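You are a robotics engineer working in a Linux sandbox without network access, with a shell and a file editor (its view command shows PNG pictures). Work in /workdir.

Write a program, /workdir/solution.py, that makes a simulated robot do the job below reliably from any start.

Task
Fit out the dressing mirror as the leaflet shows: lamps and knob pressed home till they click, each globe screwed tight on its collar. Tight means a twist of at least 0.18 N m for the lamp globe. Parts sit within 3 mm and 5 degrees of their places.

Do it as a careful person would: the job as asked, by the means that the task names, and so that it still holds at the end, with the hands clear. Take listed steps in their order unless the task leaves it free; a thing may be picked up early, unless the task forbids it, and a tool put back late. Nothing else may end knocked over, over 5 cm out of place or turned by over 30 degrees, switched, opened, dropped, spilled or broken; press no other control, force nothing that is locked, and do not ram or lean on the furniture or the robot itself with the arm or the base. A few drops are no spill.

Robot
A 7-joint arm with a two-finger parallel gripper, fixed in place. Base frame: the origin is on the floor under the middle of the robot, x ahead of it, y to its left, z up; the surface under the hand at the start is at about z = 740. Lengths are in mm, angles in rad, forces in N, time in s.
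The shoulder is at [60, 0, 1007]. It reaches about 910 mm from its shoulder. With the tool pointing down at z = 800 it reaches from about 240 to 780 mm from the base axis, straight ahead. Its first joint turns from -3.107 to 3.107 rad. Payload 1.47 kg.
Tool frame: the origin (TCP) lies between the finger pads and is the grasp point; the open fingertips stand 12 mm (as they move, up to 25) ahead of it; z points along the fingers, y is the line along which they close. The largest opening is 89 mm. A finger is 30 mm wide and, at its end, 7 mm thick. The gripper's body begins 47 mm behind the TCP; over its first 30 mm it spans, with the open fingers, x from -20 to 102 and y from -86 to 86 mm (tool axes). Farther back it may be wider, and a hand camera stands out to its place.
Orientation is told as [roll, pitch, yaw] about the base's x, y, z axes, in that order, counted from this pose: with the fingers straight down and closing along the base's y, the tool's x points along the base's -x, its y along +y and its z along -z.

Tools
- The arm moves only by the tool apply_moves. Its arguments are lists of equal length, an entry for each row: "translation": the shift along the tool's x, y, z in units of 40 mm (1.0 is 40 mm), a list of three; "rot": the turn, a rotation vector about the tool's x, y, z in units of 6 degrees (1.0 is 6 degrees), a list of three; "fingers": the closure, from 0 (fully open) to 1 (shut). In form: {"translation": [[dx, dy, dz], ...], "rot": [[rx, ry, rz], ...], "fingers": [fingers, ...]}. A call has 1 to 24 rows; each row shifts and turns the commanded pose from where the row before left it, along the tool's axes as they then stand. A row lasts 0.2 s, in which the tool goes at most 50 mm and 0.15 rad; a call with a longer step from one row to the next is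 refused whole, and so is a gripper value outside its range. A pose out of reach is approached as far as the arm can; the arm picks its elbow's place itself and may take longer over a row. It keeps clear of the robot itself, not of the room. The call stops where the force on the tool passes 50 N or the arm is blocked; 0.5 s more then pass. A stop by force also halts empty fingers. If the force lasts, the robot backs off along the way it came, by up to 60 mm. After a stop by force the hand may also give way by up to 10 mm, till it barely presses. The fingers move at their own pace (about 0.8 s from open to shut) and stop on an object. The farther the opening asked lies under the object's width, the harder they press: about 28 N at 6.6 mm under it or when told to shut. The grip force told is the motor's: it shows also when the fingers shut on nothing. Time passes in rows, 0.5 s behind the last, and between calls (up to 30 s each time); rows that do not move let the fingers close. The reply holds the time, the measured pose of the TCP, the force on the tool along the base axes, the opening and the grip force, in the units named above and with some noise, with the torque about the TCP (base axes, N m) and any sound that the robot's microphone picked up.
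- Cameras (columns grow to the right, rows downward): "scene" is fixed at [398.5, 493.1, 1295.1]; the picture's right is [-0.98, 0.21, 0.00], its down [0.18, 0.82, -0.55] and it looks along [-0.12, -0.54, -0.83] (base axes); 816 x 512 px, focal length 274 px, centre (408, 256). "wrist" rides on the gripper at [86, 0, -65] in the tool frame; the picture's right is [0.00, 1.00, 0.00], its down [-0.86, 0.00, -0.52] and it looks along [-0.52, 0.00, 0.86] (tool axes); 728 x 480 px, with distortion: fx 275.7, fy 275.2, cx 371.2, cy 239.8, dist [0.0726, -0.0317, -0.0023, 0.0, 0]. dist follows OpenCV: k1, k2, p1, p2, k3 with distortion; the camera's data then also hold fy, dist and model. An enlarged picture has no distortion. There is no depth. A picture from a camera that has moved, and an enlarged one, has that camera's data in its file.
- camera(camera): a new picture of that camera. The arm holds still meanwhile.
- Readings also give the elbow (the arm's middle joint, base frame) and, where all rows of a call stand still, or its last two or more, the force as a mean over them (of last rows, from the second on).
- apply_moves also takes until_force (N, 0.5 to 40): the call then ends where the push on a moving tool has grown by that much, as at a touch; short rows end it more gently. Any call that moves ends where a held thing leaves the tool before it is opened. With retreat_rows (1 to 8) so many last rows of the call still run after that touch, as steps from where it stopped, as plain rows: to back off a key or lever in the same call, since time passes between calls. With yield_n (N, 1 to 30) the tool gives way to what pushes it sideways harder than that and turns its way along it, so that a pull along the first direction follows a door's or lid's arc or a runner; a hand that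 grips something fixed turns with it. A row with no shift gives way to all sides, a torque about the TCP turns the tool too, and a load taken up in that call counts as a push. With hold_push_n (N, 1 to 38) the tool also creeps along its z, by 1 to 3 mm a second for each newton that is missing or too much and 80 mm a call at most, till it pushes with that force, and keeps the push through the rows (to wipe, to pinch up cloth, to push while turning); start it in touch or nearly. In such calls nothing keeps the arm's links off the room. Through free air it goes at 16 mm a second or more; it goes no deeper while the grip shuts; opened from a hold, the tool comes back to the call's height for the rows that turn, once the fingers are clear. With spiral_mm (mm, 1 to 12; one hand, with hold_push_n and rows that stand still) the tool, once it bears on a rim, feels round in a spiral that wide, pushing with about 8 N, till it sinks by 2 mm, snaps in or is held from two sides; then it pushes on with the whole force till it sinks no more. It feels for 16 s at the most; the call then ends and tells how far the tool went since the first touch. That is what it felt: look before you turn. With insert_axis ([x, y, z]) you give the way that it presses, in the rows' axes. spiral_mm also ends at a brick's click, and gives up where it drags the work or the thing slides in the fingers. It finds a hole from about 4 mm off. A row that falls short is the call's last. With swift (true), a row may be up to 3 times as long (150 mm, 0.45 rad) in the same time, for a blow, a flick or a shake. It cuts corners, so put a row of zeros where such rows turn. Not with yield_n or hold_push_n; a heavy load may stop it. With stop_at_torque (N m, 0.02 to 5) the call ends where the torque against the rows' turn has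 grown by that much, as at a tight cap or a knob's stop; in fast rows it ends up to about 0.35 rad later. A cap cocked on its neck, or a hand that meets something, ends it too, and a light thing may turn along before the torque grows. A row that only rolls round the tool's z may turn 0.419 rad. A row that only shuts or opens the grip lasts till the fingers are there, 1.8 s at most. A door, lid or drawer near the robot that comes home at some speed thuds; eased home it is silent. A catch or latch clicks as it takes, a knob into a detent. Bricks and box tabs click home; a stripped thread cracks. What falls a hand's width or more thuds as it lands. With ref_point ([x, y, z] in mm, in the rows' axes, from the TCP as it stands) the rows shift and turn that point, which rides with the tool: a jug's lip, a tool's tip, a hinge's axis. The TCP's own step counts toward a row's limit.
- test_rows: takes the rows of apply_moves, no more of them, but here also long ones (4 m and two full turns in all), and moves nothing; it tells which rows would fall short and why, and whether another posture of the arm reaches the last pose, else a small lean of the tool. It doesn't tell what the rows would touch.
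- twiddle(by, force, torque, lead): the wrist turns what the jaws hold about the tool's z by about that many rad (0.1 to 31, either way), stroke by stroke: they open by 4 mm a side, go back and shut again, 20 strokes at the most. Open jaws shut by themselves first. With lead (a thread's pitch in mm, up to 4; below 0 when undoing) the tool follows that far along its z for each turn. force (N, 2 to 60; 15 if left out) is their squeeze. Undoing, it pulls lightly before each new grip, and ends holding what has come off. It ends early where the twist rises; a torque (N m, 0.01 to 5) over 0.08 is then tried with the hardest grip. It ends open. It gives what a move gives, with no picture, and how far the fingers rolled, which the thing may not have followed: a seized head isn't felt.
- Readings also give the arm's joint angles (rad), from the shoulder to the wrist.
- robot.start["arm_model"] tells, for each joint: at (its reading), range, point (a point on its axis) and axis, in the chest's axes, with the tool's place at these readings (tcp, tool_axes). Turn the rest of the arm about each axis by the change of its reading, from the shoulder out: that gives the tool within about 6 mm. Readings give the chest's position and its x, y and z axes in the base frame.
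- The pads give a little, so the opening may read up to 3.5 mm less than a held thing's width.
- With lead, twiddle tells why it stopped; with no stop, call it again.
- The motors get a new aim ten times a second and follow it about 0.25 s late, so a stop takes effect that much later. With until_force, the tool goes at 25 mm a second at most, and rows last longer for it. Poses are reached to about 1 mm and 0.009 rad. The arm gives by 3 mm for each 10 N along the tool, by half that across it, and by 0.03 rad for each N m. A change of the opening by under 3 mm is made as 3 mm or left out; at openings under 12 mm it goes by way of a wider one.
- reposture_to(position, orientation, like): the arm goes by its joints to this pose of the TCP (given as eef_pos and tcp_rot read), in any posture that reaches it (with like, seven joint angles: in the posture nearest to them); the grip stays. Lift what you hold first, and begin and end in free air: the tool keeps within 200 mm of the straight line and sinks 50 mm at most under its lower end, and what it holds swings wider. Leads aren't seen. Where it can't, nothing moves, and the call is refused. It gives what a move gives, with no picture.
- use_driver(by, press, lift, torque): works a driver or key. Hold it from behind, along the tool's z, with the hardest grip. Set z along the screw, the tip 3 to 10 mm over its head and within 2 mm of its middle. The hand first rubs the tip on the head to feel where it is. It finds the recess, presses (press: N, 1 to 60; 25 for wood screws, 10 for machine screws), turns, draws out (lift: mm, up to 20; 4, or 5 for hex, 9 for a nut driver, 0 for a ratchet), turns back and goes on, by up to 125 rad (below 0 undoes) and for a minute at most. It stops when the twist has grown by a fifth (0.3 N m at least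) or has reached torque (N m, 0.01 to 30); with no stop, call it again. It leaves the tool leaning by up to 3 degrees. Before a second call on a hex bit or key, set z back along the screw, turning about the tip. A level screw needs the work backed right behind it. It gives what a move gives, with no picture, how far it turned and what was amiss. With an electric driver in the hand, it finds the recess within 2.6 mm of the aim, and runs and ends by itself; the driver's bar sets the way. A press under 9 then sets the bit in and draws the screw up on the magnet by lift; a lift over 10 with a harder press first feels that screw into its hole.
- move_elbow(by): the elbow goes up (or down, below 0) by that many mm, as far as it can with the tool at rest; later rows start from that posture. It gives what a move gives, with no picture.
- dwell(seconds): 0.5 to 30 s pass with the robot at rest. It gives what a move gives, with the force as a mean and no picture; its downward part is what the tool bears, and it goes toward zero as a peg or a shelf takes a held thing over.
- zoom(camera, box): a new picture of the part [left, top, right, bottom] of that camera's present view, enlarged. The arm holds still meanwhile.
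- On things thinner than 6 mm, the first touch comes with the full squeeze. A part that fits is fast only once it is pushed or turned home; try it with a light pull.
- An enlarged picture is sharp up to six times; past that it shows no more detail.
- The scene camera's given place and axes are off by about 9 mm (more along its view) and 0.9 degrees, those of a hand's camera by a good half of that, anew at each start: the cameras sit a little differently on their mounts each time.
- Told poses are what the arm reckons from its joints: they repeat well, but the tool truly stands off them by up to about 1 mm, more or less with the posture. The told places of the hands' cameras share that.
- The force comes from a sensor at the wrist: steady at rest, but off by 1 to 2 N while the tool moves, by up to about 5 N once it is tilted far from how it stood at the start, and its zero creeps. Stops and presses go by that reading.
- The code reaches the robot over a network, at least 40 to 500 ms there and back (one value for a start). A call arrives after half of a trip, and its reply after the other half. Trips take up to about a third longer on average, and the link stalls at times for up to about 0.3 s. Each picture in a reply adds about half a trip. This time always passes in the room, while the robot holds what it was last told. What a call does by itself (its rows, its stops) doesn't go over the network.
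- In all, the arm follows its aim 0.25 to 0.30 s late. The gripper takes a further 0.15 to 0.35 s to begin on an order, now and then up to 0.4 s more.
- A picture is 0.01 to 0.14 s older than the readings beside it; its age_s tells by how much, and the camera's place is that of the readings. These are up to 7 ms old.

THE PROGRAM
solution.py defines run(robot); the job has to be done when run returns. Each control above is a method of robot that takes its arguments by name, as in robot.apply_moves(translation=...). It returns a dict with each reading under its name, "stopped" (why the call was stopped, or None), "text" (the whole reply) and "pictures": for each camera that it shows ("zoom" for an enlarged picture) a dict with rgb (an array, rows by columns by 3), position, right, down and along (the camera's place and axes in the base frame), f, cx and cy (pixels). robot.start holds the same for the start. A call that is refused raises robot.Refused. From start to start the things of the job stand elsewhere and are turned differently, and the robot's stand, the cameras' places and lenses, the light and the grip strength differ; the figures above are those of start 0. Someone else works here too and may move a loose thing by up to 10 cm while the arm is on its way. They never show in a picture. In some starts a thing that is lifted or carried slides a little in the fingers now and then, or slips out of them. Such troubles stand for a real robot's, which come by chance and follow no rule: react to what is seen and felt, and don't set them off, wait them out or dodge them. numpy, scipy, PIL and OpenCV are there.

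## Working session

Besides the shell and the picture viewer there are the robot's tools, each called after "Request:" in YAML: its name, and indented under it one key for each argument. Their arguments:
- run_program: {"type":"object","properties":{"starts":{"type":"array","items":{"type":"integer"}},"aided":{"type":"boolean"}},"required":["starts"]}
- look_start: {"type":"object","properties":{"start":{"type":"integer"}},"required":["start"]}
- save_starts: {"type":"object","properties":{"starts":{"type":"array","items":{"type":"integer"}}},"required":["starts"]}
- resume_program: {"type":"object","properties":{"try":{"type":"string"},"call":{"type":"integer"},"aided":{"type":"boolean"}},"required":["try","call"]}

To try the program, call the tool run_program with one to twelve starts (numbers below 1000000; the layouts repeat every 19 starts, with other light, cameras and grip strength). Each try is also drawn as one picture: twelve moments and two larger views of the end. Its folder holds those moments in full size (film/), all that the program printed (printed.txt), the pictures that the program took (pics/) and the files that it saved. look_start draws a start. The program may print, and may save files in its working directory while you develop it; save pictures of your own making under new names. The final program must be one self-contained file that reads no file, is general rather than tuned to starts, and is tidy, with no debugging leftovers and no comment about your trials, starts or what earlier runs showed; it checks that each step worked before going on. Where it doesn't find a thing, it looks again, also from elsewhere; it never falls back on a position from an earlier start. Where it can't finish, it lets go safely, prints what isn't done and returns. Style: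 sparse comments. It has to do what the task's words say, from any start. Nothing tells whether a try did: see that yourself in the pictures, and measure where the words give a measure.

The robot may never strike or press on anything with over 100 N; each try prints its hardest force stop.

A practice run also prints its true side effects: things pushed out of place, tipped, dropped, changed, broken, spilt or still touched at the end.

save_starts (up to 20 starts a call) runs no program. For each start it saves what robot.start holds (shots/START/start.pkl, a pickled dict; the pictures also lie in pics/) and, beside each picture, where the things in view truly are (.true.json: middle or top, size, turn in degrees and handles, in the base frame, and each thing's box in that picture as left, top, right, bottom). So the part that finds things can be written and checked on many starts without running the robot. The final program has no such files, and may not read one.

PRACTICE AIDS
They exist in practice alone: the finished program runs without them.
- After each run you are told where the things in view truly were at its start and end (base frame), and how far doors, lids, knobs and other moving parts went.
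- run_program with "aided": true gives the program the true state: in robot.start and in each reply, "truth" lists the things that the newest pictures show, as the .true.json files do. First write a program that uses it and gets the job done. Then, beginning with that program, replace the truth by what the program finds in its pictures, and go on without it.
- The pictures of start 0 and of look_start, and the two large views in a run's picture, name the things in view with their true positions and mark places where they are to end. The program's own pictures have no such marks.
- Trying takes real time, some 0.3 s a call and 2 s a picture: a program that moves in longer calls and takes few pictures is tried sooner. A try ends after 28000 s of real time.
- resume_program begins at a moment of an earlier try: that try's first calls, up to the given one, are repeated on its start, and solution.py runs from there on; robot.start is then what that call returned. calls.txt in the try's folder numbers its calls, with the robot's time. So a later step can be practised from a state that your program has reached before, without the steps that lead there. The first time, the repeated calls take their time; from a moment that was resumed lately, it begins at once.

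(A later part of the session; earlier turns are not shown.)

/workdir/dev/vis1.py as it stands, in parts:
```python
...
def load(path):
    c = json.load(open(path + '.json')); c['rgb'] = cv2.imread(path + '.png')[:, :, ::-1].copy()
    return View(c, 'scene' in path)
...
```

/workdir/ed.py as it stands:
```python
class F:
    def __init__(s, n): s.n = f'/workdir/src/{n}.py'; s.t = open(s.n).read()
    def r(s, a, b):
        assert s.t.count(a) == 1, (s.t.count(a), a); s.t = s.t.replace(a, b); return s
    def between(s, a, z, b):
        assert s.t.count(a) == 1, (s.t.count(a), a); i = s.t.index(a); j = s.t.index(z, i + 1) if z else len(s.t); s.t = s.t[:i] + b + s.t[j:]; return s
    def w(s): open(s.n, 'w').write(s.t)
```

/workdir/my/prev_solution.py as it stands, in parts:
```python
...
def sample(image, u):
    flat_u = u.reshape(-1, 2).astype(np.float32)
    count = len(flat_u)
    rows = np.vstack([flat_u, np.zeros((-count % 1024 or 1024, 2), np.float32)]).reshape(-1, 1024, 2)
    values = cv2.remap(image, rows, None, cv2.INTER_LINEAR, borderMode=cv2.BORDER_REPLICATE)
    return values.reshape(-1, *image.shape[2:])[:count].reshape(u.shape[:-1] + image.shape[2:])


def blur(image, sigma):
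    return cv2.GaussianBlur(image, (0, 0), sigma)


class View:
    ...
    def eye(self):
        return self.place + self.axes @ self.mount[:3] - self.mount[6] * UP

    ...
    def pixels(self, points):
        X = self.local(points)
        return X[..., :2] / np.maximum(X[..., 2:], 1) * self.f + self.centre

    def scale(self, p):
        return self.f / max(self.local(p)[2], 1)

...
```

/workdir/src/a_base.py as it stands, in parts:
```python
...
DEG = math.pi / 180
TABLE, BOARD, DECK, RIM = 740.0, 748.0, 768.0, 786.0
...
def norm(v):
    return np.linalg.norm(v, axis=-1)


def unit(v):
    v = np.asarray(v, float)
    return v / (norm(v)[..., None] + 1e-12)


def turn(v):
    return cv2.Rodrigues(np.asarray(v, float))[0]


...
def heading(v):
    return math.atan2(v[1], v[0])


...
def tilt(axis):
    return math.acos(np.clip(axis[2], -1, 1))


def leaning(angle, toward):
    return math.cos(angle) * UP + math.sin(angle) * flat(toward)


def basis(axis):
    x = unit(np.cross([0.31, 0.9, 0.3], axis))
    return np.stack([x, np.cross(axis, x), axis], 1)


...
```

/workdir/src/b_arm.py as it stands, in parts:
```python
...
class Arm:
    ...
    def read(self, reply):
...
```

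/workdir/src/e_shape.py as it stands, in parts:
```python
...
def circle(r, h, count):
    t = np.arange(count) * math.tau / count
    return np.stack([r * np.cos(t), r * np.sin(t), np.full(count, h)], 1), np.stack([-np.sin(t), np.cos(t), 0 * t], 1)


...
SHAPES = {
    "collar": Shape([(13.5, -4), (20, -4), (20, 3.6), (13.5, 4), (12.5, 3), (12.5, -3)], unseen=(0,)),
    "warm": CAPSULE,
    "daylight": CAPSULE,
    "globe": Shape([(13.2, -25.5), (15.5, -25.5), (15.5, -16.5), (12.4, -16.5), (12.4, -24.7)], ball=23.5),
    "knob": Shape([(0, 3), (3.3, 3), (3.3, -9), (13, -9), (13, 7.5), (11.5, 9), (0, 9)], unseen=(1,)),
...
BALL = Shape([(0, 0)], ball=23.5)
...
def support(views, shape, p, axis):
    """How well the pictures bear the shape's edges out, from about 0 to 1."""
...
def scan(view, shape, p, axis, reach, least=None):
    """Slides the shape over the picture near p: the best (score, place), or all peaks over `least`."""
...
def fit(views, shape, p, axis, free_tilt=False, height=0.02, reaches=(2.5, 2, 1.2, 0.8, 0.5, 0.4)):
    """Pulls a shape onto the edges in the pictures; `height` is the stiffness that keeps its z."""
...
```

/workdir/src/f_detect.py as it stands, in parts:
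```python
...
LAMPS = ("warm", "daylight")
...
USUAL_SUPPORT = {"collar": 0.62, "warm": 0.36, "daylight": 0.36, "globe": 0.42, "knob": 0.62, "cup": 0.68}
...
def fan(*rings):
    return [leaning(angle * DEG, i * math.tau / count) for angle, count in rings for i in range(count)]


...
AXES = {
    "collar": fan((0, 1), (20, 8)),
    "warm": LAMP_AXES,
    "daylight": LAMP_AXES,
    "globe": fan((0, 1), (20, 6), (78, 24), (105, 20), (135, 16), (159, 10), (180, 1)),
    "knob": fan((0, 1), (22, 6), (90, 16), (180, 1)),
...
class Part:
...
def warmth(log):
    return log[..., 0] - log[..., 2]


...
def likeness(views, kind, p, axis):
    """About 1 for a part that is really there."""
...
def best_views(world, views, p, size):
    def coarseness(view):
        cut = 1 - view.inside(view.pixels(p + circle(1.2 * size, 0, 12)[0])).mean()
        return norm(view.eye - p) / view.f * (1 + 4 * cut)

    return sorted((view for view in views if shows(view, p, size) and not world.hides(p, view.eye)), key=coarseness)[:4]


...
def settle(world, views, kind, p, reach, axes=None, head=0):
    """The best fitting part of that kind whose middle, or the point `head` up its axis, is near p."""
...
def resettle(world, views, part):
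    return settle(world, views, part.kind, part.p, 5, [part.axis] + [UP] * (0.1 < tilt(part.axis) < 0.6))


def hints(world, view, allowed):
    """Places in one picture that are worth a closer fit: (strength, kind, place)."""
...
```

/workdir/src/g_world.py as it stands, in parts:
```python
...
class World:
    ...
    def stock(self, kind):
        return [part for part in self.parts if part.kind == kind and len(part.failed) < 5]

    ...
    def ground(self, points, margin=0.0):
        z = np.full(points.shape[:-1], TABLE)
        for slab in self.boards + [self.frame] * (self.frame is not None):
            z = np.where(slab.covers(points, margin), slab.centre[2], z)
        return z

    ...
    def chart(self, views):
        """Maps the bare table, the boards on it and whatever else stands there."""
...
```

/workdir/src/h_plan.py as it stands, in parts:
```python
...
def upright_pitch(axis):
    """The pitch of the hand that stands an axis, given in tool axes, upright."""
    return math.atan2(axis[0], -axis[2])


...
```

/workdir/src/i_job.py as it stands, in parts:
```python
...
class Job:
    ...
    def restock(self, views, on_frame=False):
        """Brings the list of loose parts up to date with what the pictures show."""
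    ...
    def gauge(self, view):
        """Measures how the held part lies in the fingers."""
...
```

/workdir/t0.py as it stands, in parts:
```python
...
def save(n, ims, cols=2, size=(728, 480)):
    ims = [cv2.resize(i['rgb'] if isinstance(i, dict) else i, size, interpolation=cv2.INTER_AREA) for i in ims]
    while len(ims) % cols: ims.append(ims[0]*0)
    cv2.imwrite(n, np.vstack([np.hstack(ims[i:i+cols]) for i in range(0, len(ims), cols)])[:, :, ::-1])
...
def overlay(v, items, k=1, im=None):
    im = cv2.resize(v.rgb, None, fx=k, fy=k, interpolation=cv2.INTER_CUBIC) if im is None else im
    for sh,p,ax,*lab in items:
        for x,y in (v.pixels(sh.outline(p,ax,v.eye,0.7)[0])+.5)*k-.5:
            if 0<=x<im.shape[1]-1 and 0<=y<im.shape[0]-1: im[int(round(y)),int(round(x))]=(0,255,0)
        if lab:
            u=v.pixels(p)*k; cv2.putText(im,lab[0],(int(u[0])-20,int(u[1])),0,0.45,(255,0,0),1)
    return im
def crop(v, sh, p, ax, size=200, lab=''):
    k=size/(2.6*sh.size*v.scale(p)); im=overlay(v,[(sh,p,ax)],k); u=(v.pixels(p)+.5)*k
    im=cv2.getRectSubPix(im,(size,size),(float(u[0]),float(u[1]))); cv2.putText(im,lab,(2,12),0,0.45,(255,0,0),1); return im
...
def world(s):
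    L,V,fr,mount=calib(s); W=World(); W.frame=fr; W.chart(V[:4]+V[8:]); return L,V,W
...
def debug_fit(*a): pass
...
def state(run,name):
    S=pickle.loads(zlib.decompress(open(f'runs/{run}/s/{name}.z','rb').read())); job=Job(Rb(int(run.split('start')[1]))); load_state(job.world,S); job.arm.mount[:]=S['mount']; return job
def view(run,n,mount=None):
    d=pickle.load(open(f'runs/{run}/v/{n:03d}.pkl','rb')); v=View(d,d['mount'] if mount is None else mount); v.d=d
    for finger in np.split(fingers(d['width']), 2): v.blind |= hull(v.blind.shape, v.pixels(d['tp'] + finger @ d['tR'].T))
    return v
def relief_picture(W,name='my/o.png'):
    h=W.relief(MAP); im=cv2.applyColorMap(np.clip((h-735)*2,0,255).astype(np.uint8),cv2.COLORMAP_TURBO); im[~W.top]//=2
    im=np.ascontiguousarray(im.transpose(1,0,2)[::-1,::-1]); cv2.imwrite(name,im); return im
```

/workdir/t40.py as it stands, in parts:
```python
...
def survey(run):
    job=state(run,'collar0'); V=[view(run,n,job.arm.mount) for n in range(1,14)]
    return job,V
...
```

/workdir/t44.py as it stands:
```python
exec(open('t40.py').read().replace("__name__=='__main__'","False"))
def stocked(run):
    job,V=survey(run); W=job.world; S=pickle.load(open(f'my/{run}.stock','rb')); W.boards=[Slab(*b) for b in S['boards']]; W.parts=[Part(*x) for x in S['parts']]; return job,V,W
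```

```bash
cd /workdir && cat > t51.py <<'E'
exec(open('t0.py').read())
ims=[]
for run,st,items in (('042_start36','globe5',[(108,[662.5,10.1,763]),(132,[662.5,10.1,763]),(156,[662.5,10.1,763]),(157,[662.5,10.1,763])]),('042_start35','globe4',[(100,[603.3,62.8,763]),(101,[603.3,62.8,763]),(102,[603.3,62.8,763]),(140,[603.3,62.8,763])]),('042_start31','globe5',[(113,[854.4,89.2,763.5]),(114,[854.4,89.2,763.5]),(115,None),(121,[423.7,221.5,763.2])])):
    job=state(run,st); W=job.world
    for n,p in items:
        v=view(run,n,job.arm.mount)
        if p is None: p=v.d['tp']+v.d['tR']@v.d['held'][1]; ax=v.d['tR']@v.d['held'][2]; x=Part('globe',p,ax,0)
        else: p=np.array(p); x=settle(W,[v],'globe',p,6)
        if x is None: print(run,n,None); ims.append(v.rgb); continue
        print(run,n,x.p,round(tilt(x.axis)/DEG),'score %.2f sup %.2f ball %.2f'%(x.score,support([v],x.shape,x.p,x.axis),support([v],BALL,x.p,x.axis)),'px/mm %.1f'%v.scale(p),[(t['centre'],t['tilt']) for t in v.d['truth'] if 'globe' in t['name'] and norm(p-t['centre'])<20])
        k=300/(80*v.scale(p)); im=cv2.resize(v.rgb,None,fx=k,fy=k,interpolation=cv2.INTER_CUBIC); u=v.pixels(x.p)*k
        a=cv2.getRectSubPix(im,(300,300),(float(u[0]),float(u[1]))); cv2.putText(a,'%s #%d'%(run[4:],n),(2,14),0,.5,(255,0,0),1); ims.append(a)
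save('my/o.png',ims,4,(300,300))
E
python3 t51.py
```

```text
042_start36 108 [662.58  10.03 763.14] 77 score 0.60 sup 0.38 ball 0.22 px/mm 2.9 [([662.0, 10.0, 763.0], 78)]
042_start36 132 [662.48  10.15 763.18] 77 score 0.57 sup 0.40 ball 0.20 px/mm 2.9 [([662.0, 10.0, 763.0], 78)]
042_start36 156 [662.73  10.1  763.19] 78 score 0.71 sup 0.40 ball 0.24 px/mm 2.9 [([662.0, 10.0, 763.0], 78)]
042_start36 157 [662.45  10.22 762.5 ] 78 score 1.48 sup 0.56 ball 0.47 px/mm 6.7 [([662.0, 10.0, 763.0], 78)]
042_start35 100 [603.17  62.74 763.1 ] 77 score 0.60 sup 0.37 ball 0.22 px/mm 2.9 [([604.0, 63.0, 763.0], 78)]
042_start35 101 [603.31  63.03 763.36] 77 score 0.55 sup 0.33 ball 0.23 px/mm 1.5 [([604.0, 63.0, 763.0], 78)]
042_start35 102 [603.78  63.18 763.44] 77 score 0.74 sup 0.38 ball 0.27 px/mm 1.7 [([604.0, 63.0, 763.0], 78)]
042_start35 140 [603.63  62.88 763.01] 77 score 0.78 sup 0.39 ball 0.27 px/mm 3.0 [([604.0, 63.0, 763.0], 78)]
042_start31 113 [854.43  89.46 763.71] 78 score 0.72 sup 0.29 ball 0.34 px/mm 3.1 []
042_start31 114 [856.92  83.68 763.66] 105 score 0.43 sup 0.22 ball 0.27 px/mm 7.0 []
042_start31 115 [599.78 170.45 818.7 ] 0 score 0.00 sup 0.16 ball 0.05 px/mm 7.7 []
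042_start31 121 [423.48 221.54 763.22] 77 score 1.30 sup 0.49 ball 0.42 px/mm 3.1 []
```

View /workdir/my/o.png

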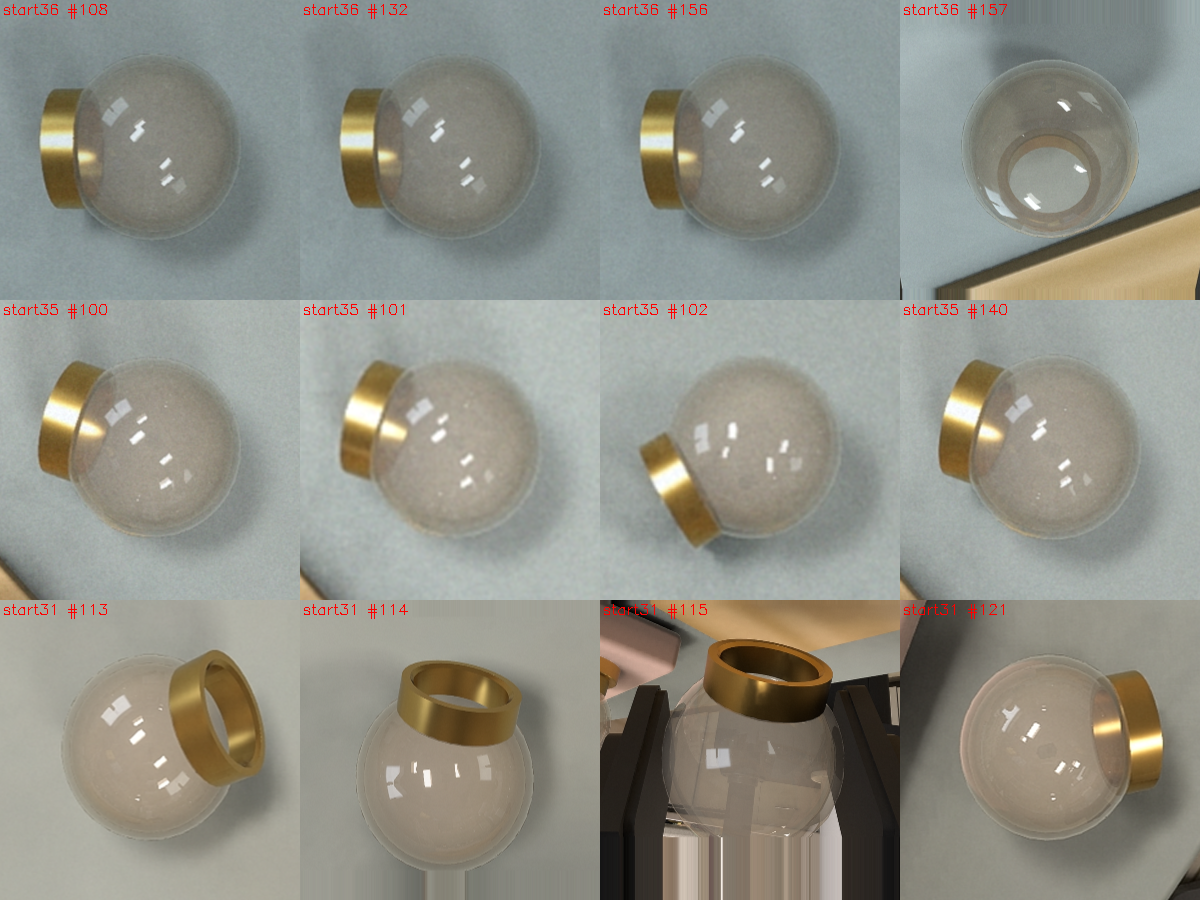

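```bash
cd /workdir && grep -h "lay True" runs/04*/log.txt runs/03[58]*/log.txt | cut -c1-120; cat > t52.py <<'E'
exec(open('t0.py').read())
job=state('042_start31','globe5'); W=job.world; ims=[]
sh=SHAPES['globe']
for ns in ([113],[114],[113,114],[115]):
    V=[view('042_start31',n,job.arm.mount) for n in ns]; v=V[0]
    p=np.array([854.4,89.2,763.5])
    if ns==[115]: p=v.d['tp']+v.d['tR']@v.d['held'][1]; v.blind[:]=0
    res=[]
    for ax in fan((0,1),(30,8),(60,14),(78,24),(105,20),(120,18),(135,16),(159,10),(180,1)):
        for s,q in scan(v,sh,p,ax,3):
            res.append((s,q,ax))
    res.sort(key=lambda r:-r[0]); out=[]
    for s,q,ax in res[:10]:
        q2,a2=fit(V,sh,q,ax,True,1,(2,1.5,1,0.7,0.5,0.4)); out.append((likeness(V,'globe',q2,a2),support(V,sh,q2,a2),s,round(tilt(ax)/DEG),q2,a2))
    print(ns,[('%.2f/%.2f/scan%.2f'%o[:3],o[3],round(tilt(o[5])/DEG)) for o in out])
    o=max(out,key=lambda o:o[0]); ims.append(crop(V[-1],sh,o[4],o[5],400,str(ns)+' t%.0f'%(tilt(o[5])/DEG)))
save('my/o.png',ims,4,(400,400))
E
python3 t52.py
```

```text
 491 #62 lay True [ 0.4  0.  -0.1] warm[150.4 548.  756.8] t92 14.50
1572 #115 lay True [-0.5  0.2  3.8] globe[599.5 170.2 777.6] t0 -31.64
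 693 #74 lay True [ 0.  -0.  -1.3] daylight[222.1 546.  755. ] t90 5.00
 541 #65 lay True [ 0.4  0.2 -0.4] warm[110.3 580.1 756.1] t88 5.50
[113] [('1.29/0.53/scan0.46', 120, 121), ('0.74/0.30/scan0.28', 78, 79), ('0.65/0.25/scan0.24', 78, 79), ('0.59/0.23/scan0.24', 78, 78), ('0.54/0.21/scan0.24', 135, 135), ('0.53/0.20/scan0.22', 30, 28), ('0.59/0.23/scan0.22', 78, 78), ('0.64/0.25/scan0.22', 78, 78), ('0.27/0.18/scan0.21', 105, 104), ('0.58/0.22/scan0.21', 120, 120)]
[114] [('1.09/0.51/scan0.41', 120, 121), ('0.68/0.31/scan0.25', 78, 81), ('0.41/0.24/scan0.23', 105, 104), ('0.47/0.21/scan0.22', 30, 32), ('0.35/0.23/scan0.22', 105, 104), ('0.59/0.26/scan0.22', 78, 79), ('0.21/0.17/scan0.22', 105, 106), ('0.44/0.21/scan0.21', 135, 134), ('0.34/0.19/scan0.20', 105, 105), ('0.50/0.24/scan0.20', 78, 79)]
[113, 114] [('1.15/0.52/scan0.46', 120, 121), ('0.72/0.30/scan0.28', 78, 80), ('0.60/0.24/scan0.24', 78, 79), ('0.53/0.23/scan0.24', 78, 79), ('0.46/0.21/scan0.24', 135, 135), ('0.47/0.19/scan0.22', 30, 29), ('0.49/0.21/scan0.22', 78, 78), ('0.61/0.24/scan0.22', 78, 78), ('0.32/0.21/scan0.21', 105, 104), ('0.55/0.22/scan0.21', 120, 120)]
[115] [('0.39/0.27/scan0.22', 60, 60), ('0.28/0.17/scan0.20', 30, 27), ('0.38/0.24/scan0.20', 0, 1), ('0.29/0.16/scan0.16', 105, 103), ('0.27/0.15/scan0.15', 120, 120), ('0.23/0.21/scan0.15', 30, 27), ('0.09/0.09/scan0.15', 78, 79), ('0.03/0.04/scan0.15', 135, 138), ('0.37/0.19/scan0.14', 135, 133), ('0.18/0.10/scan0.14', 159, 158)]
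```

View /workdir/my/o.png

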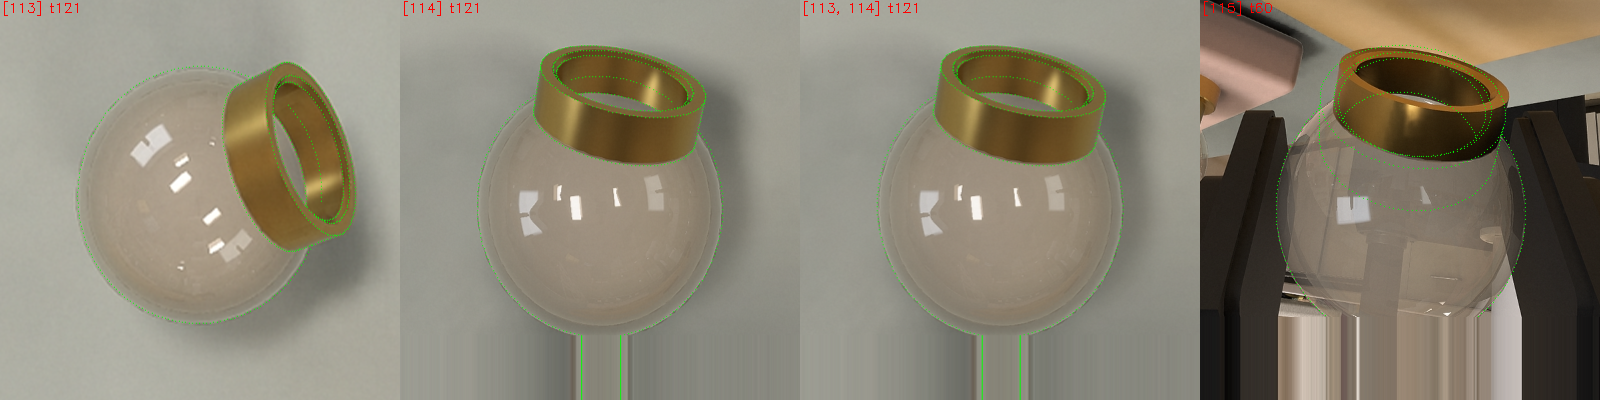

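```bash
cd /workdir && cat > t53.py <<'E'
exec(open('t0.py').read())
def ring(view,p,r):
    return warmth(sample(view.log, view.pixels(p + circle(r,0,24)[0] @ basis(unit(view.eye-p)).T)))
for run in sorted(glob.glob('runs/04[12]*')+glob.glob('runs/03[58]*')):
    run=os.path.basename(run)
    if not os.path.exists(f'runs/{run}/s/collar1.z'): continue
    job=state(run,'collar1'); W=job.world; V=[view(run,n,job.arm.mount) for n in range(1,14)]
    for x in W.parts:
        if x.kind=='globe' and W.ground(x.p)==TABLE:
            for v in best_views(W,V,x.p,25)[:2]:
                d=ring(v,x.p,17)-ring(v,x.p,28)
                print(run,'t%.0f'%(tilt(x.axis)/DEG),'sc %.2f sup %.2f ball %.2f'%(x.score,support([v],x.shape,x.p,x.axis),support([v],BALL,x.p,x.axis)),np.percentile(d,[20,50,80]),'in %.2f out %.2f'%(np.median(ring(v,x.p,17))-warmth(W.white),np.median(ring(v,x.p,28))-warmth(W.white)))
E
python3 t53.py
```

```text
035_start11 t158 sc 1.59 sup 0.67 ball 0.47 [0.11 0.14 0.16] in 0.09 out -0.05
035_start11 t159 sc 1.55 sup 0.65 ball 0.45 [0.12 0.15 0.17] in 0.10 out -0.05
035_start7 t159 sc 1.52 sup 0.64 ball 0.42 [0.1  0.14 0.15] in 0.09 out -0.05
035_start8 t159 sc 1.58 sup 0.66 ball 0.48 [0.12 0.14 0.19] in 0.09 out -0.05
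038_start14 t1 sc 1.07 sup 0.43 ball 0.40 [-0.02  0.14  0.2 ] in 0.11 out -0.07
038_start14 t1 sc 1.07 sup 0.38 ball 0.54 [0.09 0.13 0.15] in 0.08 out -0.07
038_start18 t4 sc 0.87 sup 0.34 ball 0.31 [-0.16  0.14  0.16] in 0.09 out -0.05
038_start18 t4 sc 0.87 sup 0.39 ball 0.45 [-0.26  0.13  0.15] in 0.08 out -0.05
041_start1 t159 sc 1.72 sup 0.66 ball 0.48 [0.12 0.13 0.16] in 0.08 out -0.06
041_start17 t159 sc 1.70 sup 0.65 ball 0.45 [0.12 0.15 0.17] in 0.09 out -0.06
041_start17 t1 sc 1.17 sup 0.44 ball 0.46 [-0.19 -0.12  0.28] in 0.19 out 0.32
041_start17 t1 sc 1.17 sup 0.45 ball 0.54 [-0.16  0.14  0.17] in 0.10 out -0.06
041_start17 t2 sc 1.12 sup 0.46 ball 0.52 [0.14 0.15 0.21] in 0.10 out -0.06
041_start17 t2 sc 1.12 sup 0.38 ball 0.55 [0.13 0.14 0.16] in 0.08 out -0.06
041_start18 t3 sc 0.87 sup 0.34 ball 0.32 [-0.18  0.14  0.16] in 0.09 out -0.05
041_start18 t3 sc 0.87 sup 0.39 ball 0.46 [-0.27  0.13  0.15] in 0.08 out -0.05
041_start4 t77 sc 1.14 sup 0.43 ball 0.43 [0.11 0.13 0.16] in 0.09 out -0.06
042_start21 t158 sc 1.65 sup 0.63 ball 0.45 [0.12 0.16 0.35] in 0.10 out -0.07
042_start21 t158 sc 1.65 sup 0.43 ball 0.30 [0.02 0.12 0.16] in 0.06 out -0.07
042_start25 t159 sc 1.64 sup 0.63 ball 0.43 [0.13 0.15 0.17] in 0.09 out -0.06
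042_start31 t104 sc 0.85 sup 0.32 ball 0.39 [0.05 0.13 0.16] in 0.08 out -0.07
042_start31 t104 sc 0.85 sup 0.31 ball 0.41 [0.11 0.12 0.15] in 0.07 out -0.06
042_start35 t179 sc 1.59 sup 0.61 ball 0.46 [0.12 0.14 0.22] in 0.08 out -0.06
042_start36 t158 sc 1.70 sup 0.65 ball 0.42 [0.13 0.14 0.17] in 0.09 out -0.06
042_start36 t1 sc 0.93 sup 0.37 ball 0.41 [0.14 0.15 0.2 ] in 0.09 out -0.06
042_start36 t1 sc 0.93 sup 0.33 ball 0.49 [0.13 0.14 0.17] in 0.08 out -0.06
```

```bash
cd /workdir && awk '$2>243 && $2<263' runs/042_start36/calls.txt; cat > solution.py <<'E'
import numpy as np
def show(tag, r):
    print(tag, r['clock'], r['eef_pos'], r['tcp_rot'], r['wrist_force'], r['torque'], r['width'], r['grasp_force'], r['elbow'], r['joint angles'], (r.get('stopped') or '')[:70], r.get('heard'))
def run(robot):
    show('start', robot.start)
    robot.camera(camera='scene'); robot.zoom(camera='scene', box=[300, 150, 516, 286]); robot.camera(camera='wrist')
    show('dwell', robot.dwell(seconds=1.0))
    for i in range(3):
        show('still', robot.apply_moves(translation=[[0, 0, 0]] * 3, rot=[[0, 0, 0]] * 3, fingers=[1] * 3))
    for i in range(6):
        show('up', robot.apply_moves(translation=[[0, 0, -0.05]], rot=[[0, 0, 0]], fingers=[1]))
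E
```

```text
115 243.8 s apply_moves
116 245.0 s apply_moves
117 247.3 s reposture_to
118 249.4 s reposture_to
119 249.5 s zoom
120 251.4 s apply_moves
121 253.4 s apply_moves
122 258.0 s apply_moves
123 258.9 s apply_moves
124 260.4 s apply_moves
125 261.4 s apply_moves
126 261.5 s zoom
```

Request:
resume_program:
  try: "042_start36"
  call: 122
  aided: true

```text
start 36: the program ran to its end; ended at 269 s after 13 calls; force stops 2, the hardest at 50 N; side effects: lm collar5 is still touched; picture: runs/043_start36/film.png
truly, at the start (base frame, mm): mirror frame middle [397.0, 411.0, 763.0], turned -44.0 degrees; lamp collar middle [223.0, 520.0, 752.0], turned -47.0 degrees; lamp collar middle [88.0, 632.0, 752.0], turned 131.0 degrees; lamp collar middle [289.0, 569.0, 750.0], turned -135.0 degrees; lamp collar middle [128.0, 575.0, 752.0], turned 44.0 degrees; lamp collar middle [79.0, 530.0, 752.0], turned 45.0 degrees; lamp collar middle [126.0, 450.0, 750.0], turned 86.0 degrees; warm lamp capsule middle [294.0, 737.0, 748.0], turned 151.0 degrees; lamp globe middle [497.0, 130.0, 773.0], turned 64.0 degrees; daylight lamp capsule middle [312.0, 669.0, 748.0], turned 4.0 degrees; lamp globe middle [645.0, -30.0, 764.0], turned -23.0 degrees; warm lamp capsule middle [237.0, 751.0, 748.0], turned -155.0 degrees; lamp globe middle [524.0, 209.0, 773.0], turned -49.0 degrees; warm lamp capsule middle [127.0, 688.0, 756.0], turned -84.0 degrees; lamp globe middle [637.0, 94.0, 773.0], turned 141.0 degrees; daylight lamp capsule middle [238.0, 638.0, 756.0], turned -114.0 degrees
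truly, at the end (base frame, mm): mirror frame middle [397.0, 411.0, 763.0], turned -44.0 degrees; lamp collar middle [424.0, 273.0, 772.0], turned 122.0 degrees; lamp collar middle [370.0, 549.0, 772.0], turned -59.0 degrees; lamp collar middle [289.0, 569.0, 750.0], turned -135.0 degrees; lamp collar middle [259.0, 433.0, 772.0], turned 154.0 degrees; lamp collar middle [535.0, 388.0, 772.0], turned 25.0 degrees; lamp collar middle [479.0, 330.0, 785.0], turned -6.0 degrees; warm lamp capsule middle [294.0, 737.0, 748.0], turned 151.0 degrees; lamp globe middle [497.0, 130.0, 773.0], turned 64.0 degrees; daylight lamp capsule middle [312.0, 669.0, 748.0], turned 4.0 degrees; lamp globe middle [645.0, -30.0, 764.0], turned -23.0 degrees; warm lamp capsule middle [237.0, 751.0, 748.0], turned -155.0 degrees; lamp globe middle [524.0, 209.0, 773.0], turned -49.0 degrees; warm lamp capsule middle [127.0, 688.0, 756.0], turned -87.0 degrees; lamp globe middle [637.0, 94.0, 773.0], turned 141.0 degrees; daylight lamp capsule middle [238.0, 638.0, 756.0], turned -114.0 degrees
start 258.0 [480.2, 330.0, 793.0] [-0.005, 0.014, 2.358] [-1.0, 0.5, -0.1] [-0.07, -0.16, 0.02] 38.8 27.2 [203.0, 100.1, 1247.9] [0.585, 0.45, 0.089, 1.983, -0.082, 0.705, 1.51] stopped in row 17: the force on the tool passed its limit at 50 N (the None
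dwell 260.4 [479.4, 329.4, 793.3] [-0.005, 0.014, 2.358] [-0.4, 0.3, 0.7] [-0.03, -0.08, 0.02] 38.5 27.7 [202.0, 99.9, 1248.9] [0.585, 0.447, 0.089, 1.984, -0.082, 0.705, 1.51] the force on the tool passed its limit at 50 N (the readings are from  None
still 261.6 [479.4, 329.4, 792.9] [-0.005, 0.014, 2.358] [-0.6, 0.3, -0.1] [-0.04, -0.08, 0.02] 38.5 27.3 [202.9, 100.1, 1248.0] [0.585, 0.449, 0.089, 1.984, -0.082, 0.705, 1.51]  None
still 262.8 [479.5, 329.5, 793.0] [-0.005, 0.014, 2.358] [-0.7, 0.2, -0.2] [-0.03, -0.11, 0.01] 38.5 27.3 [202.9, 100.1, 1248.0] [0.585, 0.449, 0.089, 1.984, -0.082, 0.705, 1.51]  None
still 264.0 [479.5, 329.5, 793.0] [-0.005, 0.014, 2.358] [-0.7, 0.2, -0.2] [-0.02, -0.1, 0.02] 38.5 27.4 [202.9, 100.1, 1248.0] [0.585, 0.449, 0.089, 1.984, -0.082, 0.705, 1.51]  None
up 264.8 [479.7, 329.5, 795.0] [-0.005, 0.014, 2.358] [-0.9, 0.2, 0.1] [-0.02, -0.13, 0.01] 38.5 26.9 [202.1, 99.0, 1249.1] [0.585, 0.443, 0.091, 1.984, -0.08, 0.709, 1.51]  None
up 265.6 [479.6, 329.8, 797.2] [-0.005, 0.014, 2.358] [-0.7, 0.5, 0.1] [-0.08, -0.13, 0.01] 38.5 26.9 [201.0, 99.2, 1250.0] [0.585, 0.44, 0.091, 1.984, -0.08, 0.714, 1.51]  None
up 266.4 [479.8, 329.8, 799.3] [-0.005, 0.014, 2.358] [-0.8, 0.3, 0.0] [-0.03, -0.14, 0.01] 38.5 27.3 [200.0, 97.9, 1249.9] [0.585, 0.436, 0.091, 1.983, -0.079, 0.719, 1.508]  None
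up 267.3 [479.7, 329.5, 801.4] [-0.005, 0.014, 2.358] [-0.9, 0.4, -0.2] [-0.05, -0.13, 0.02] 38.5 26.5 [199.1, 98.1, 1251.0] [0.583, 0.433, 0.091, 1.981, -0.079, 0.724, 1.508]  None
up 268.1 [479.9, 329.6, 803.8] [-0.007, 0.014, 2.358] [-0.9, 0.1, -0.3] [0.0, -0.13, 0.01] 38.5 26.5 [197.9, 97.0, 1252.0] [0.583, 0.428, 0.091, 1.981, -0.079, 0.728, 1.508]  None
up 268.9 [479.5, 329.3, 805.4] [-0.005, 0.014, 2.358] [-0.9, 0.5, -0.3] [-0.06, -0.13, 0.02] 38.5 27.0 [198.2, 97.1, 1253.1] [0.583, 0.424, 0.093, 1.981, -0.077, 0.733, 1.508]  None
```

```bash
cd /workdir && python3 - <<'E'
from ed import F
F('f_detect').r('''LAMP_AXES = fan(''','''EVERY_WAY = fan(*((angle, max(1, round(30 * math.sin(angle * DEG)))) for angle in range(0, 181, 12)))
LAMP_AXES = fan(''').r('(78, 24), (105, 20), (135, 16), (159, 10)','(78, 24), (100, 22), (121, 20), (140, 15), (159, 10)'
).r('''def likeness(views''','''def glow(view, p):
    """The share of a ball's rim that looks a little warmer inside than outside, as glass does on the bare table."""
    across = basis(unit(view.eye - p)).T
    inside, outside = (warmth(sample(view.log, view.pixels(p + circle(r, 0, 24)[0] @ across))) for r in (17, 28))
    return (np.abs(inside - outside - 0.15) < 0.07).mean()


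def likeness(views''').r('''        score *= np.clip(support(views, BALL, p, axis) / 0.33, 0.3, 1.1)
''','''        score *= np.clip(max(support(views, BALL, p, axis) / 0.33, glow(views[0], p) / 0.7), 0.3, 1.1)
''').between('def resettle(','def hints(','''def resettle(world, views, part):
    """A known part as the pictures show it now."""
    found = settle(world, views, part.kind, part.p, 5, [part.axis])
    if found and found.score < 0.95:
        other = settle(world, views, part.kind, part.p, 5, EVERY_WAY if part.kind == "globe" else None)
        if other and other.score > found.score + 0.1:
            return other
    return found


''').between('''    for kind, mask in (("warm", shade > 1.05)''','''    return found


def find_parts''','''    glassy = cv2.medianBlur((np.abs(blur(shade, 1.5) - 0.1) < 0.055).astype(np.uint8), 11) > 0
    for kind, mask, size in (("warm", shade > 1.05, 9), ("daylight", shade < -0.25, 9), ("globe", glassy, 23)):
        depth = cv2.distanceTransform((mask & (view.blind == 0)).astype(np.uint8), cv2.DIST_L2, 5)
        for row, column in np.argwhere((depth == cv2.dilate(depth, np.ones((15, 15)))) & (depth > 2.5)):
            level = world.ground(view.ground([column, row], 756))
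            p = view.ground([column, row], level + size)
            if (0.55 if kind == "globe" else 0.28) < depth[row, column] / view.scale(p) / size < 1.2:
                found.append((0.5 + view.log[row, column].max() / 50, kind, p))
''').w()
F('i_job').between('''        swung = [turn(''','''    def let_go''','''        swung = [turn(arm.R[:, 1] * angle * DEG) @ load.axis for angle in (0, -12, 12, -25, 25)]
        least = 0.6
        for axes, reach in ((swung, 7), (EVERY_WAY, 16)):
            guesses = [(score, p, axis) for axis in axes for score, p in scan(view, load.shape, load.p, axis, reach)]
            guesses = [(0, load.p, load.axis)] + sorted(guesses, key=lambda guess: -guess[0])[:3]
            fits = [fit([view], load.shape, p, axis, True, 0.05) for _, p, axis in guesses]
            scores = [support([view], load.shape, *pose) / USUAL_SUPPORT[load.kind] for pose in fits]
            p, axis = fits[int(np.argmax(scores + np.eye(len(fits))[0] * 0.08))]
            debug_fit(self, view, Part(load.kind, p, axis, max(scores)), "held")  #DEBUG
            note("held", (p - arm.p) @ arm.R - self.held.p, upright_pitch(self.held.axis) / DEG, upright_pitch(axis @ arm.R) / DEG, (axis @ arm.R)[1] / DEG, scores)  #DEBUG
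            if max(scores) > least:
                self.held.p, self.held.axis = (p - arm.p) @ arm.R, axis @ arm.R
                if load.kind == "collar" and self.held.axis[2] > 0:
                    self.held.axis = -self.held.axis
                least = max(scores) + 0.2
            if max(scores) > 0.85:
                break

''').r('if stopped and arm.p[2] > p[2] + 4:','if stopped and arm.p[2] > p[2] + 2.5:').w()
E
python3 t51.py | cut -c1-110; cat > t54.py <<'E'
exec(open('t0.py').read())
import re
def note(*a): pass
cnt=0
for run in sys.argv[1:]:
    job=state(run,'collar1')
    for l in open(f'runs/{run}/log.txt'):
        if ' held ' in l:
            sc=max(map(float,re.findall(r'\[([^\]]*)\]',l)[-1].split()))
            if sc>0.86: continue
            n=int(l.split()[1][1:]); v=view(run,n,job.arm.mount); d=v.d; a=job.arm; a.p,a.R,a.width,a.stopped=d['tp'],d['tR'],d['width'],None
            job.held=Part(*d['held']); t=time.time(); job.gauge(v)
            print(run,n,d['held'][0],sc,'moved',job.held.p-d['held'][1],'turned %.0f'%(math.acos(min(1,job.held.axis@d['held'][2]))/DEG),'%.1fs'%(time.time()-t))
E
python3 t54.py $(cd runs; ls -d 04[12]*)
```

```text
042_start36 108 [662.58  10.03 763.14] 77 score 0.99 sup 0.38 ball 0.22 px/mm 2.9 [([662.0, 10.0, 763.0], 78)]
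042_start36 132 [662.48  10.15 763.18] 77 score 1.04 sup 0.40 ball 0.20 px/mm 2.9 [([662.0, 10.0, 763.0], 78)]
042_start36 156 [662.73  10.1  763.19] 78 score 1.05 sup 0.40 ball 0.24 px/mm 2.9 [([662.0, 10.0, 763.0], 78)]
042_start36 157 [662.45  10.22 762.5 ] 78 score 1.48 sup 0.56 ball 0.47 px/mm 6.7 [([662.0, 10.0, 763.0], 78)]
042_start35 100 [603.17  62.74 763.1 ] 77 score 0.97 sup 0.37 ball 0.22 px/mm 2.9 [([604.0, 63.0, 763.0], 78)]
042_start35 101 [603.31  63.03 763.36] 77 score 0.87 sup 0.33 ball 0.23 px/mm 1.5 [([604.0, 63.0, 763.0], 78)]
042_start35 102 [603.78  63.18 763.44] 77 score 1.00 sup 0.38 ball 0.27 px/mm 1.7 [([604.0, 63.0, 763.0], 78)]
042_start35 140 [603.63  62.88 763.01] 77 score 1.03 sup 0.39 ball 0.27 px/mm 3.0 [([604.0, 63.0, 763.0], 78)]
042_start31 113 [854.55  89.16 763.5 ] 121 score 1.36 sup 0.53 ball 0.34 px/mm 3.1 []
042_start31 114 [854.77  83.08 766.11] 4 score 0.39 sup 0.17 ball 0.31 px/mm 7.0 []
042_start31 115 [599.78 170.45 818.7 ] 0 score 0.00 sup 0.16 ball 0.05 px/mm 7.7 []
042_start31 121 [423.48 221.54 763.22] 77 score 1.30 sup 0.49 ball 0.42 px/mm 3.1 []
041_start17 76 daylight 0.31 moved [ 2.89 -0.39  0.27] turned 49 0.6s
041_start4 109 knob 0.84 moved [-0.03  0.17  0.  ] turned 0 0.5s
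042_start31 115 globe 0.71 moved [ 0.3   0.57 -0.88] turned 3 0.8s
042_start35 99 globe 0.81 moved [-1.88  0.19  0.3 ] turned 2 0.8s
042_start36 32 collar 0.86 moved [ 0.56 -0.48  0.24] turned 1 0.1sTraceback (most recent call last):
  File "/workdir/t54.py", line 9, in <module>
    sc=max(map(float,re.findall(r'\[([^\]]*)\]',l)[-1].split()))
ValueError: could not convert string to float: 'place:1588'
```

```bash
cd /workdir && cat > t55.py <<'E'
exec(open('t0.py').read())
job=state('042_start31','globe5'); W=job.world; sh=SHAPES['globe']
v4=view('042_start31',114,job.arm.mount); v=view('042_start31',115,job.arm.mount); v.blind[:]=0
x=settle(W,[view('042_start31',113,job.arm.mount)],'globe',np.array([854.4,89.2,763.5]),6)
ax=v.d['tR']@(x.axis@v4.d['tR']); p=v.d['tp']+v.d['tR']@v.d['held'][1]
print('true',scan(v,sh,p,ax,16),scan(v,sh,p,ax,5)); q,a=fit([v],sh,p,ax,True,0.05); print(support([v],sh,q,a)/.42,q-p,a@ax)
G=sorted([(float(s),round(math.acos(min(1,b@a))/DEG),q2-p) for b in EVERY_WAY for s,q2 in scan(v,sh,p,b,16)],key=lambda g:-g[0]); print(G[:8]); print(sorted(G,key=lambda g:g[1])[:4])
print('114', scan(v4,sh,x.p,x.axis,6), resettle(W,[v4],Part('globe',x.p,leaning(80*DEG,heading(x.axis)))))
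G=sorted([(float(s),round(math.acos(min(1,b@x.axis))/DEG),q2-x.p) for b in EVERY_WAY for s,q2 in scan(v4,sh,x.p,b,5)],key=lambda g:-g[0]); print(G[:8]); print(sorted(G,key=lambda g:g[1])[:4])
save('my/o.png',[overlay(v,[(sh,q,a)])],1)
E
python3 t55.py
```

```text
true [(np.float32(0.3622721), array([600.38, 169.68, 818.7 ]))] [(np.float32(0.3622721), array([600.38, 169.68, 818.7 ]))]
1.1962083410671287 [ 1.2  -0.63  0.18] 0.9999964396882906
[(0.23908598721027374, 18, array([16.27, -2.19,  0.  ])), (0.23582419753074646, 7, array([ 9.27, -1.88,  0.  ])), (0.2349560558795929, 7, array([-3.  , -1.72,  0.  ])), (0.22605660557746887, 42, array([31.12, -0.15,  0.  ])), (0.21832968294620514, 19, array([ 0.6 , -0.77,  0.  ])), (0.1959589421749115, 30, array([ 0.6 , -0.77,  0.  ])), (0.19365645945072174, 10, array([-1.23,  1.56,  0.  ])), (0.19089074432849884, 19, array([2.28, 2.4 , 0.  ]))]
[(0.23582419753074646, 7, array([ 9.27, -1.88,  0.  ])), (0.2349560558795929, 7, array([-3.  , -1.72,  0.  ])), (0.19365645945072174, 10, array([-1.23,  1.56,  0.  ])), (0.18071500957012177, 11, array([2.86, 1.63, 0.  ]))]
114 [(np.float32(0.41227314), array([854.55,  89.16, 763.5 ]))] Part(kind='globe', p=array([854.3 ,  89.18, 763.39]), axis=array([-0.53,  0.83,  0.16]), score=np.float64(0.779547561034932), failed=())
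[(0.3305538296699524, 25, array([-0.12, -0.98,  0.  ])), (0.30216553807258606, 50, array([ 0., -0.,  0.])), (0.3005012273788452, 5, array([-1.09, -0.92,  0.  ])), (0.2855370044708252, 27, array([-0.12, -0.98,  0.  ])), (0.28008314967155457, 28, array([-0.55, -0.46,  0.  ])), (0.27536627650260925, 83, array([ 4.02, -3.73,  0.  ])), (0.2698839604854584, 49, array([-0.97,  0.06,  0.  ])), (0.26982900500297546, 122, array([-1.81, -6.85,  0.  ]))]
[(0.3005012273788452, 5, array([-1.09, -0.92,  0.  ])), (0.2573604881763458, 7, array([3.05, 0.8 , 0.  ])), (0.20892131328582764, 11, array([ 0.43, -0.52,  0.  ])), (0.20578745007514954, 14, array([-0.23, -1.96,  0.  ]))]
```

View /workdir/my/o.png

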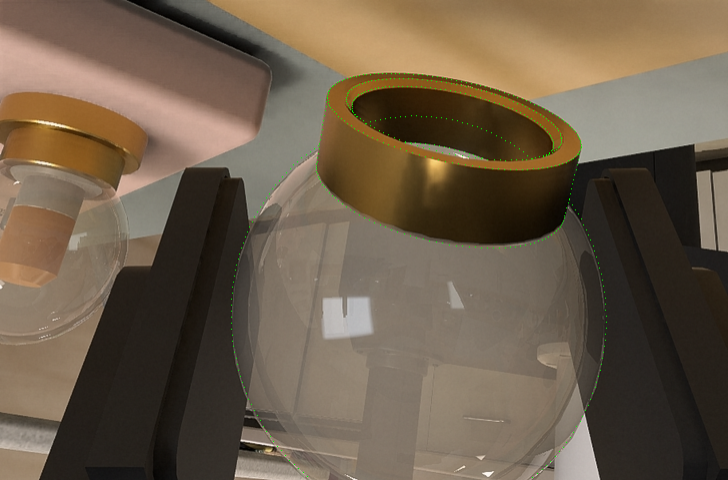

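```bash
cd /workdir && python3 - <<'E'
from ed import F
F('f_detect').r('''def fit_part(world''','''def guess_poses(view, shape, p, axes, reach, count, head=0):
    """Rough poses near p: one with the first axis, and the likeliest with the others."""
    def ranked(axes):
        found = [(score, q, axis) for axis in axes for score, q in scan(view, shape, p - head * axis, axis, reach)]
        return sorted(found, key=lambda guess: -guess[0])

    finer = [ranked(fan((0, 1), (5.5, 6)) @ basis(axis).T)[0] for _, _, axis in ranked(axes[1:])[:2 * count]]
    guesses = ranked(axes[:1])[:1] + sorted(finer, key=lambda guess: -guess[0])[:count]
    return [(view.eye + unit(q - view.eye) * norm(p - view.eye), axis) for _, q, axis in guesses]


def fit_part(world''').between('''        guesses = [(score, q, axis) for axis in axes or AXES''','''        if any(part.score > 0.85''','''        guesses = guess_poses(lead, SHAPES[kind], p, axes or AXES[kind], reach, 3 if kind in LAMPS + ("globe",) else 2, head)
        fits += [fit_part(world, views, lead, kind, *guess) for guess in guesses]
''').w()
F('i_job').between('''            guesses = [(score, p, axis) for axis in axes for score, p in scan(view, load.shape''','''            scores = [support''','''            guesses = [(load.p, load.axis)] + guess_poses(view, load.shape, load.p, axes, reach, 3)
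            fits = [fit([view], load.shape, p, axis, True, 0.05) for p, axis in guesses]
''').w()
E
python3 t55.py | grep '^114'; sed -i "s/if ' held ' in l:/if l.split()[2:3]==['held']:/" t54.py; python3 t54.py $(cd runs; ls -d 04[12]*); cat > t56.py <<'E'
exec(open('t44.py').read())
def debug_stock(*a): pass
for run in sys.argv[1:]:
    job,V=survey(run); W=job.world; old=W.parts; W.parts=[]; t=time.time()
    W.chart(V); job.restock(V); print(run,'%.0fs'%(time.time()-t),[len(W.stock(k)) for k in SHAPES], [(x.kind[0],round(tilt(x.axis)/DEG),round(float(x.score),2)) for x in W.parts if x.kind!="cup" and x.score<0.92], 'new',[(x.kind,x.p.round(),round(float(x.score),2)) for x in W.parts if not any(y.kind==x.kind and norm(y.p-x.p)<6 for y in old)],'lost',[(x.kind,x.p.round()) for x in old if not any(y.kind==x.kind and norm(y.p-x.p)<6 for y in W.parts)],flush=True)
E
(timeout 500 python3 t56.py 042_start31 042_start25 041_start18 041_start4 042_start28 > my/a0.txt 2>&1 &) ; timeout 480 python3 t56.py 042_start35 042_start36 041_start1 042_start21 042_start32; sleep 15; cat my/a0.txt
```

```text
114 [(np.float32(0.41290748), array([854.56,  89.16, 763.51]))] Part(kind='globe', p=array([854.35,  89.  , 763.62]), axis=array([-0.42,  0.75, -0.52]), score=np.float64(1.2185332820819794), failed=())
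041_start17 76 daylight 0.31 moved [ 2.72 -0.39  0.45] turned 49 0.7s
041_start4 109 knob 0.84 moved [-0.03  0.17  0.  ] turned 0 0.7s
042_start31 115 globe 0.71 moved [ 0.94  0.6  -0.83] turned 42 1.1s
042_start35 99 globe 0.81 moved [-1.88  0.19  0.3 ] turned 2 1.0s
042_start36 32 collar 0.86 moved [ 0.56 -0.48  0.24] turned 1 0.1s
042_start36 79 daylight 0.4 moved [ 9.59 -0.73 -0.01] turned 50 0.7s
042_start35 95s [6, 4, 2, 7, 1, 6] [('w', 90, 0.91), ('g', 1, 0.9), ('g', 79, 0.78), ('g', 66, 0.76)] new [('globe', array([ 97., 376., 764.]), 0.76)] lost []
042_start36 101s [6, 4, 2, 6, 1, 6] [('g', 0, 0.89)] new [] lost []
041_start1 113s [6, 4, 2, 6, 1, 6] [('g', 5, 0.82)] new [] lost []
042_start21 93s [6, 4, 2, 6, 2, 6] [('g', 1, 0.9), ('g', 1, 0.79), ('k', 85, 0.81)] new [('knob', array([454., 105., 754.]), 0.81)] lost []
042_start31 98s [6, 4, 2, 6, 1, 6] [] new [] lost []
042_start25 102s [6, 4, 2, 6, 1, 6] [] new [] lost []
041_start18 120s [6, 4, 2, 6, 1, 6] [('g', 3, 0.88), ('g', 0, 0.81), ('g', 1, 0.75)] new [] lost []
041_start4 91s [6, 4, 2, 6, 1, 6] [] new [] lost []
```

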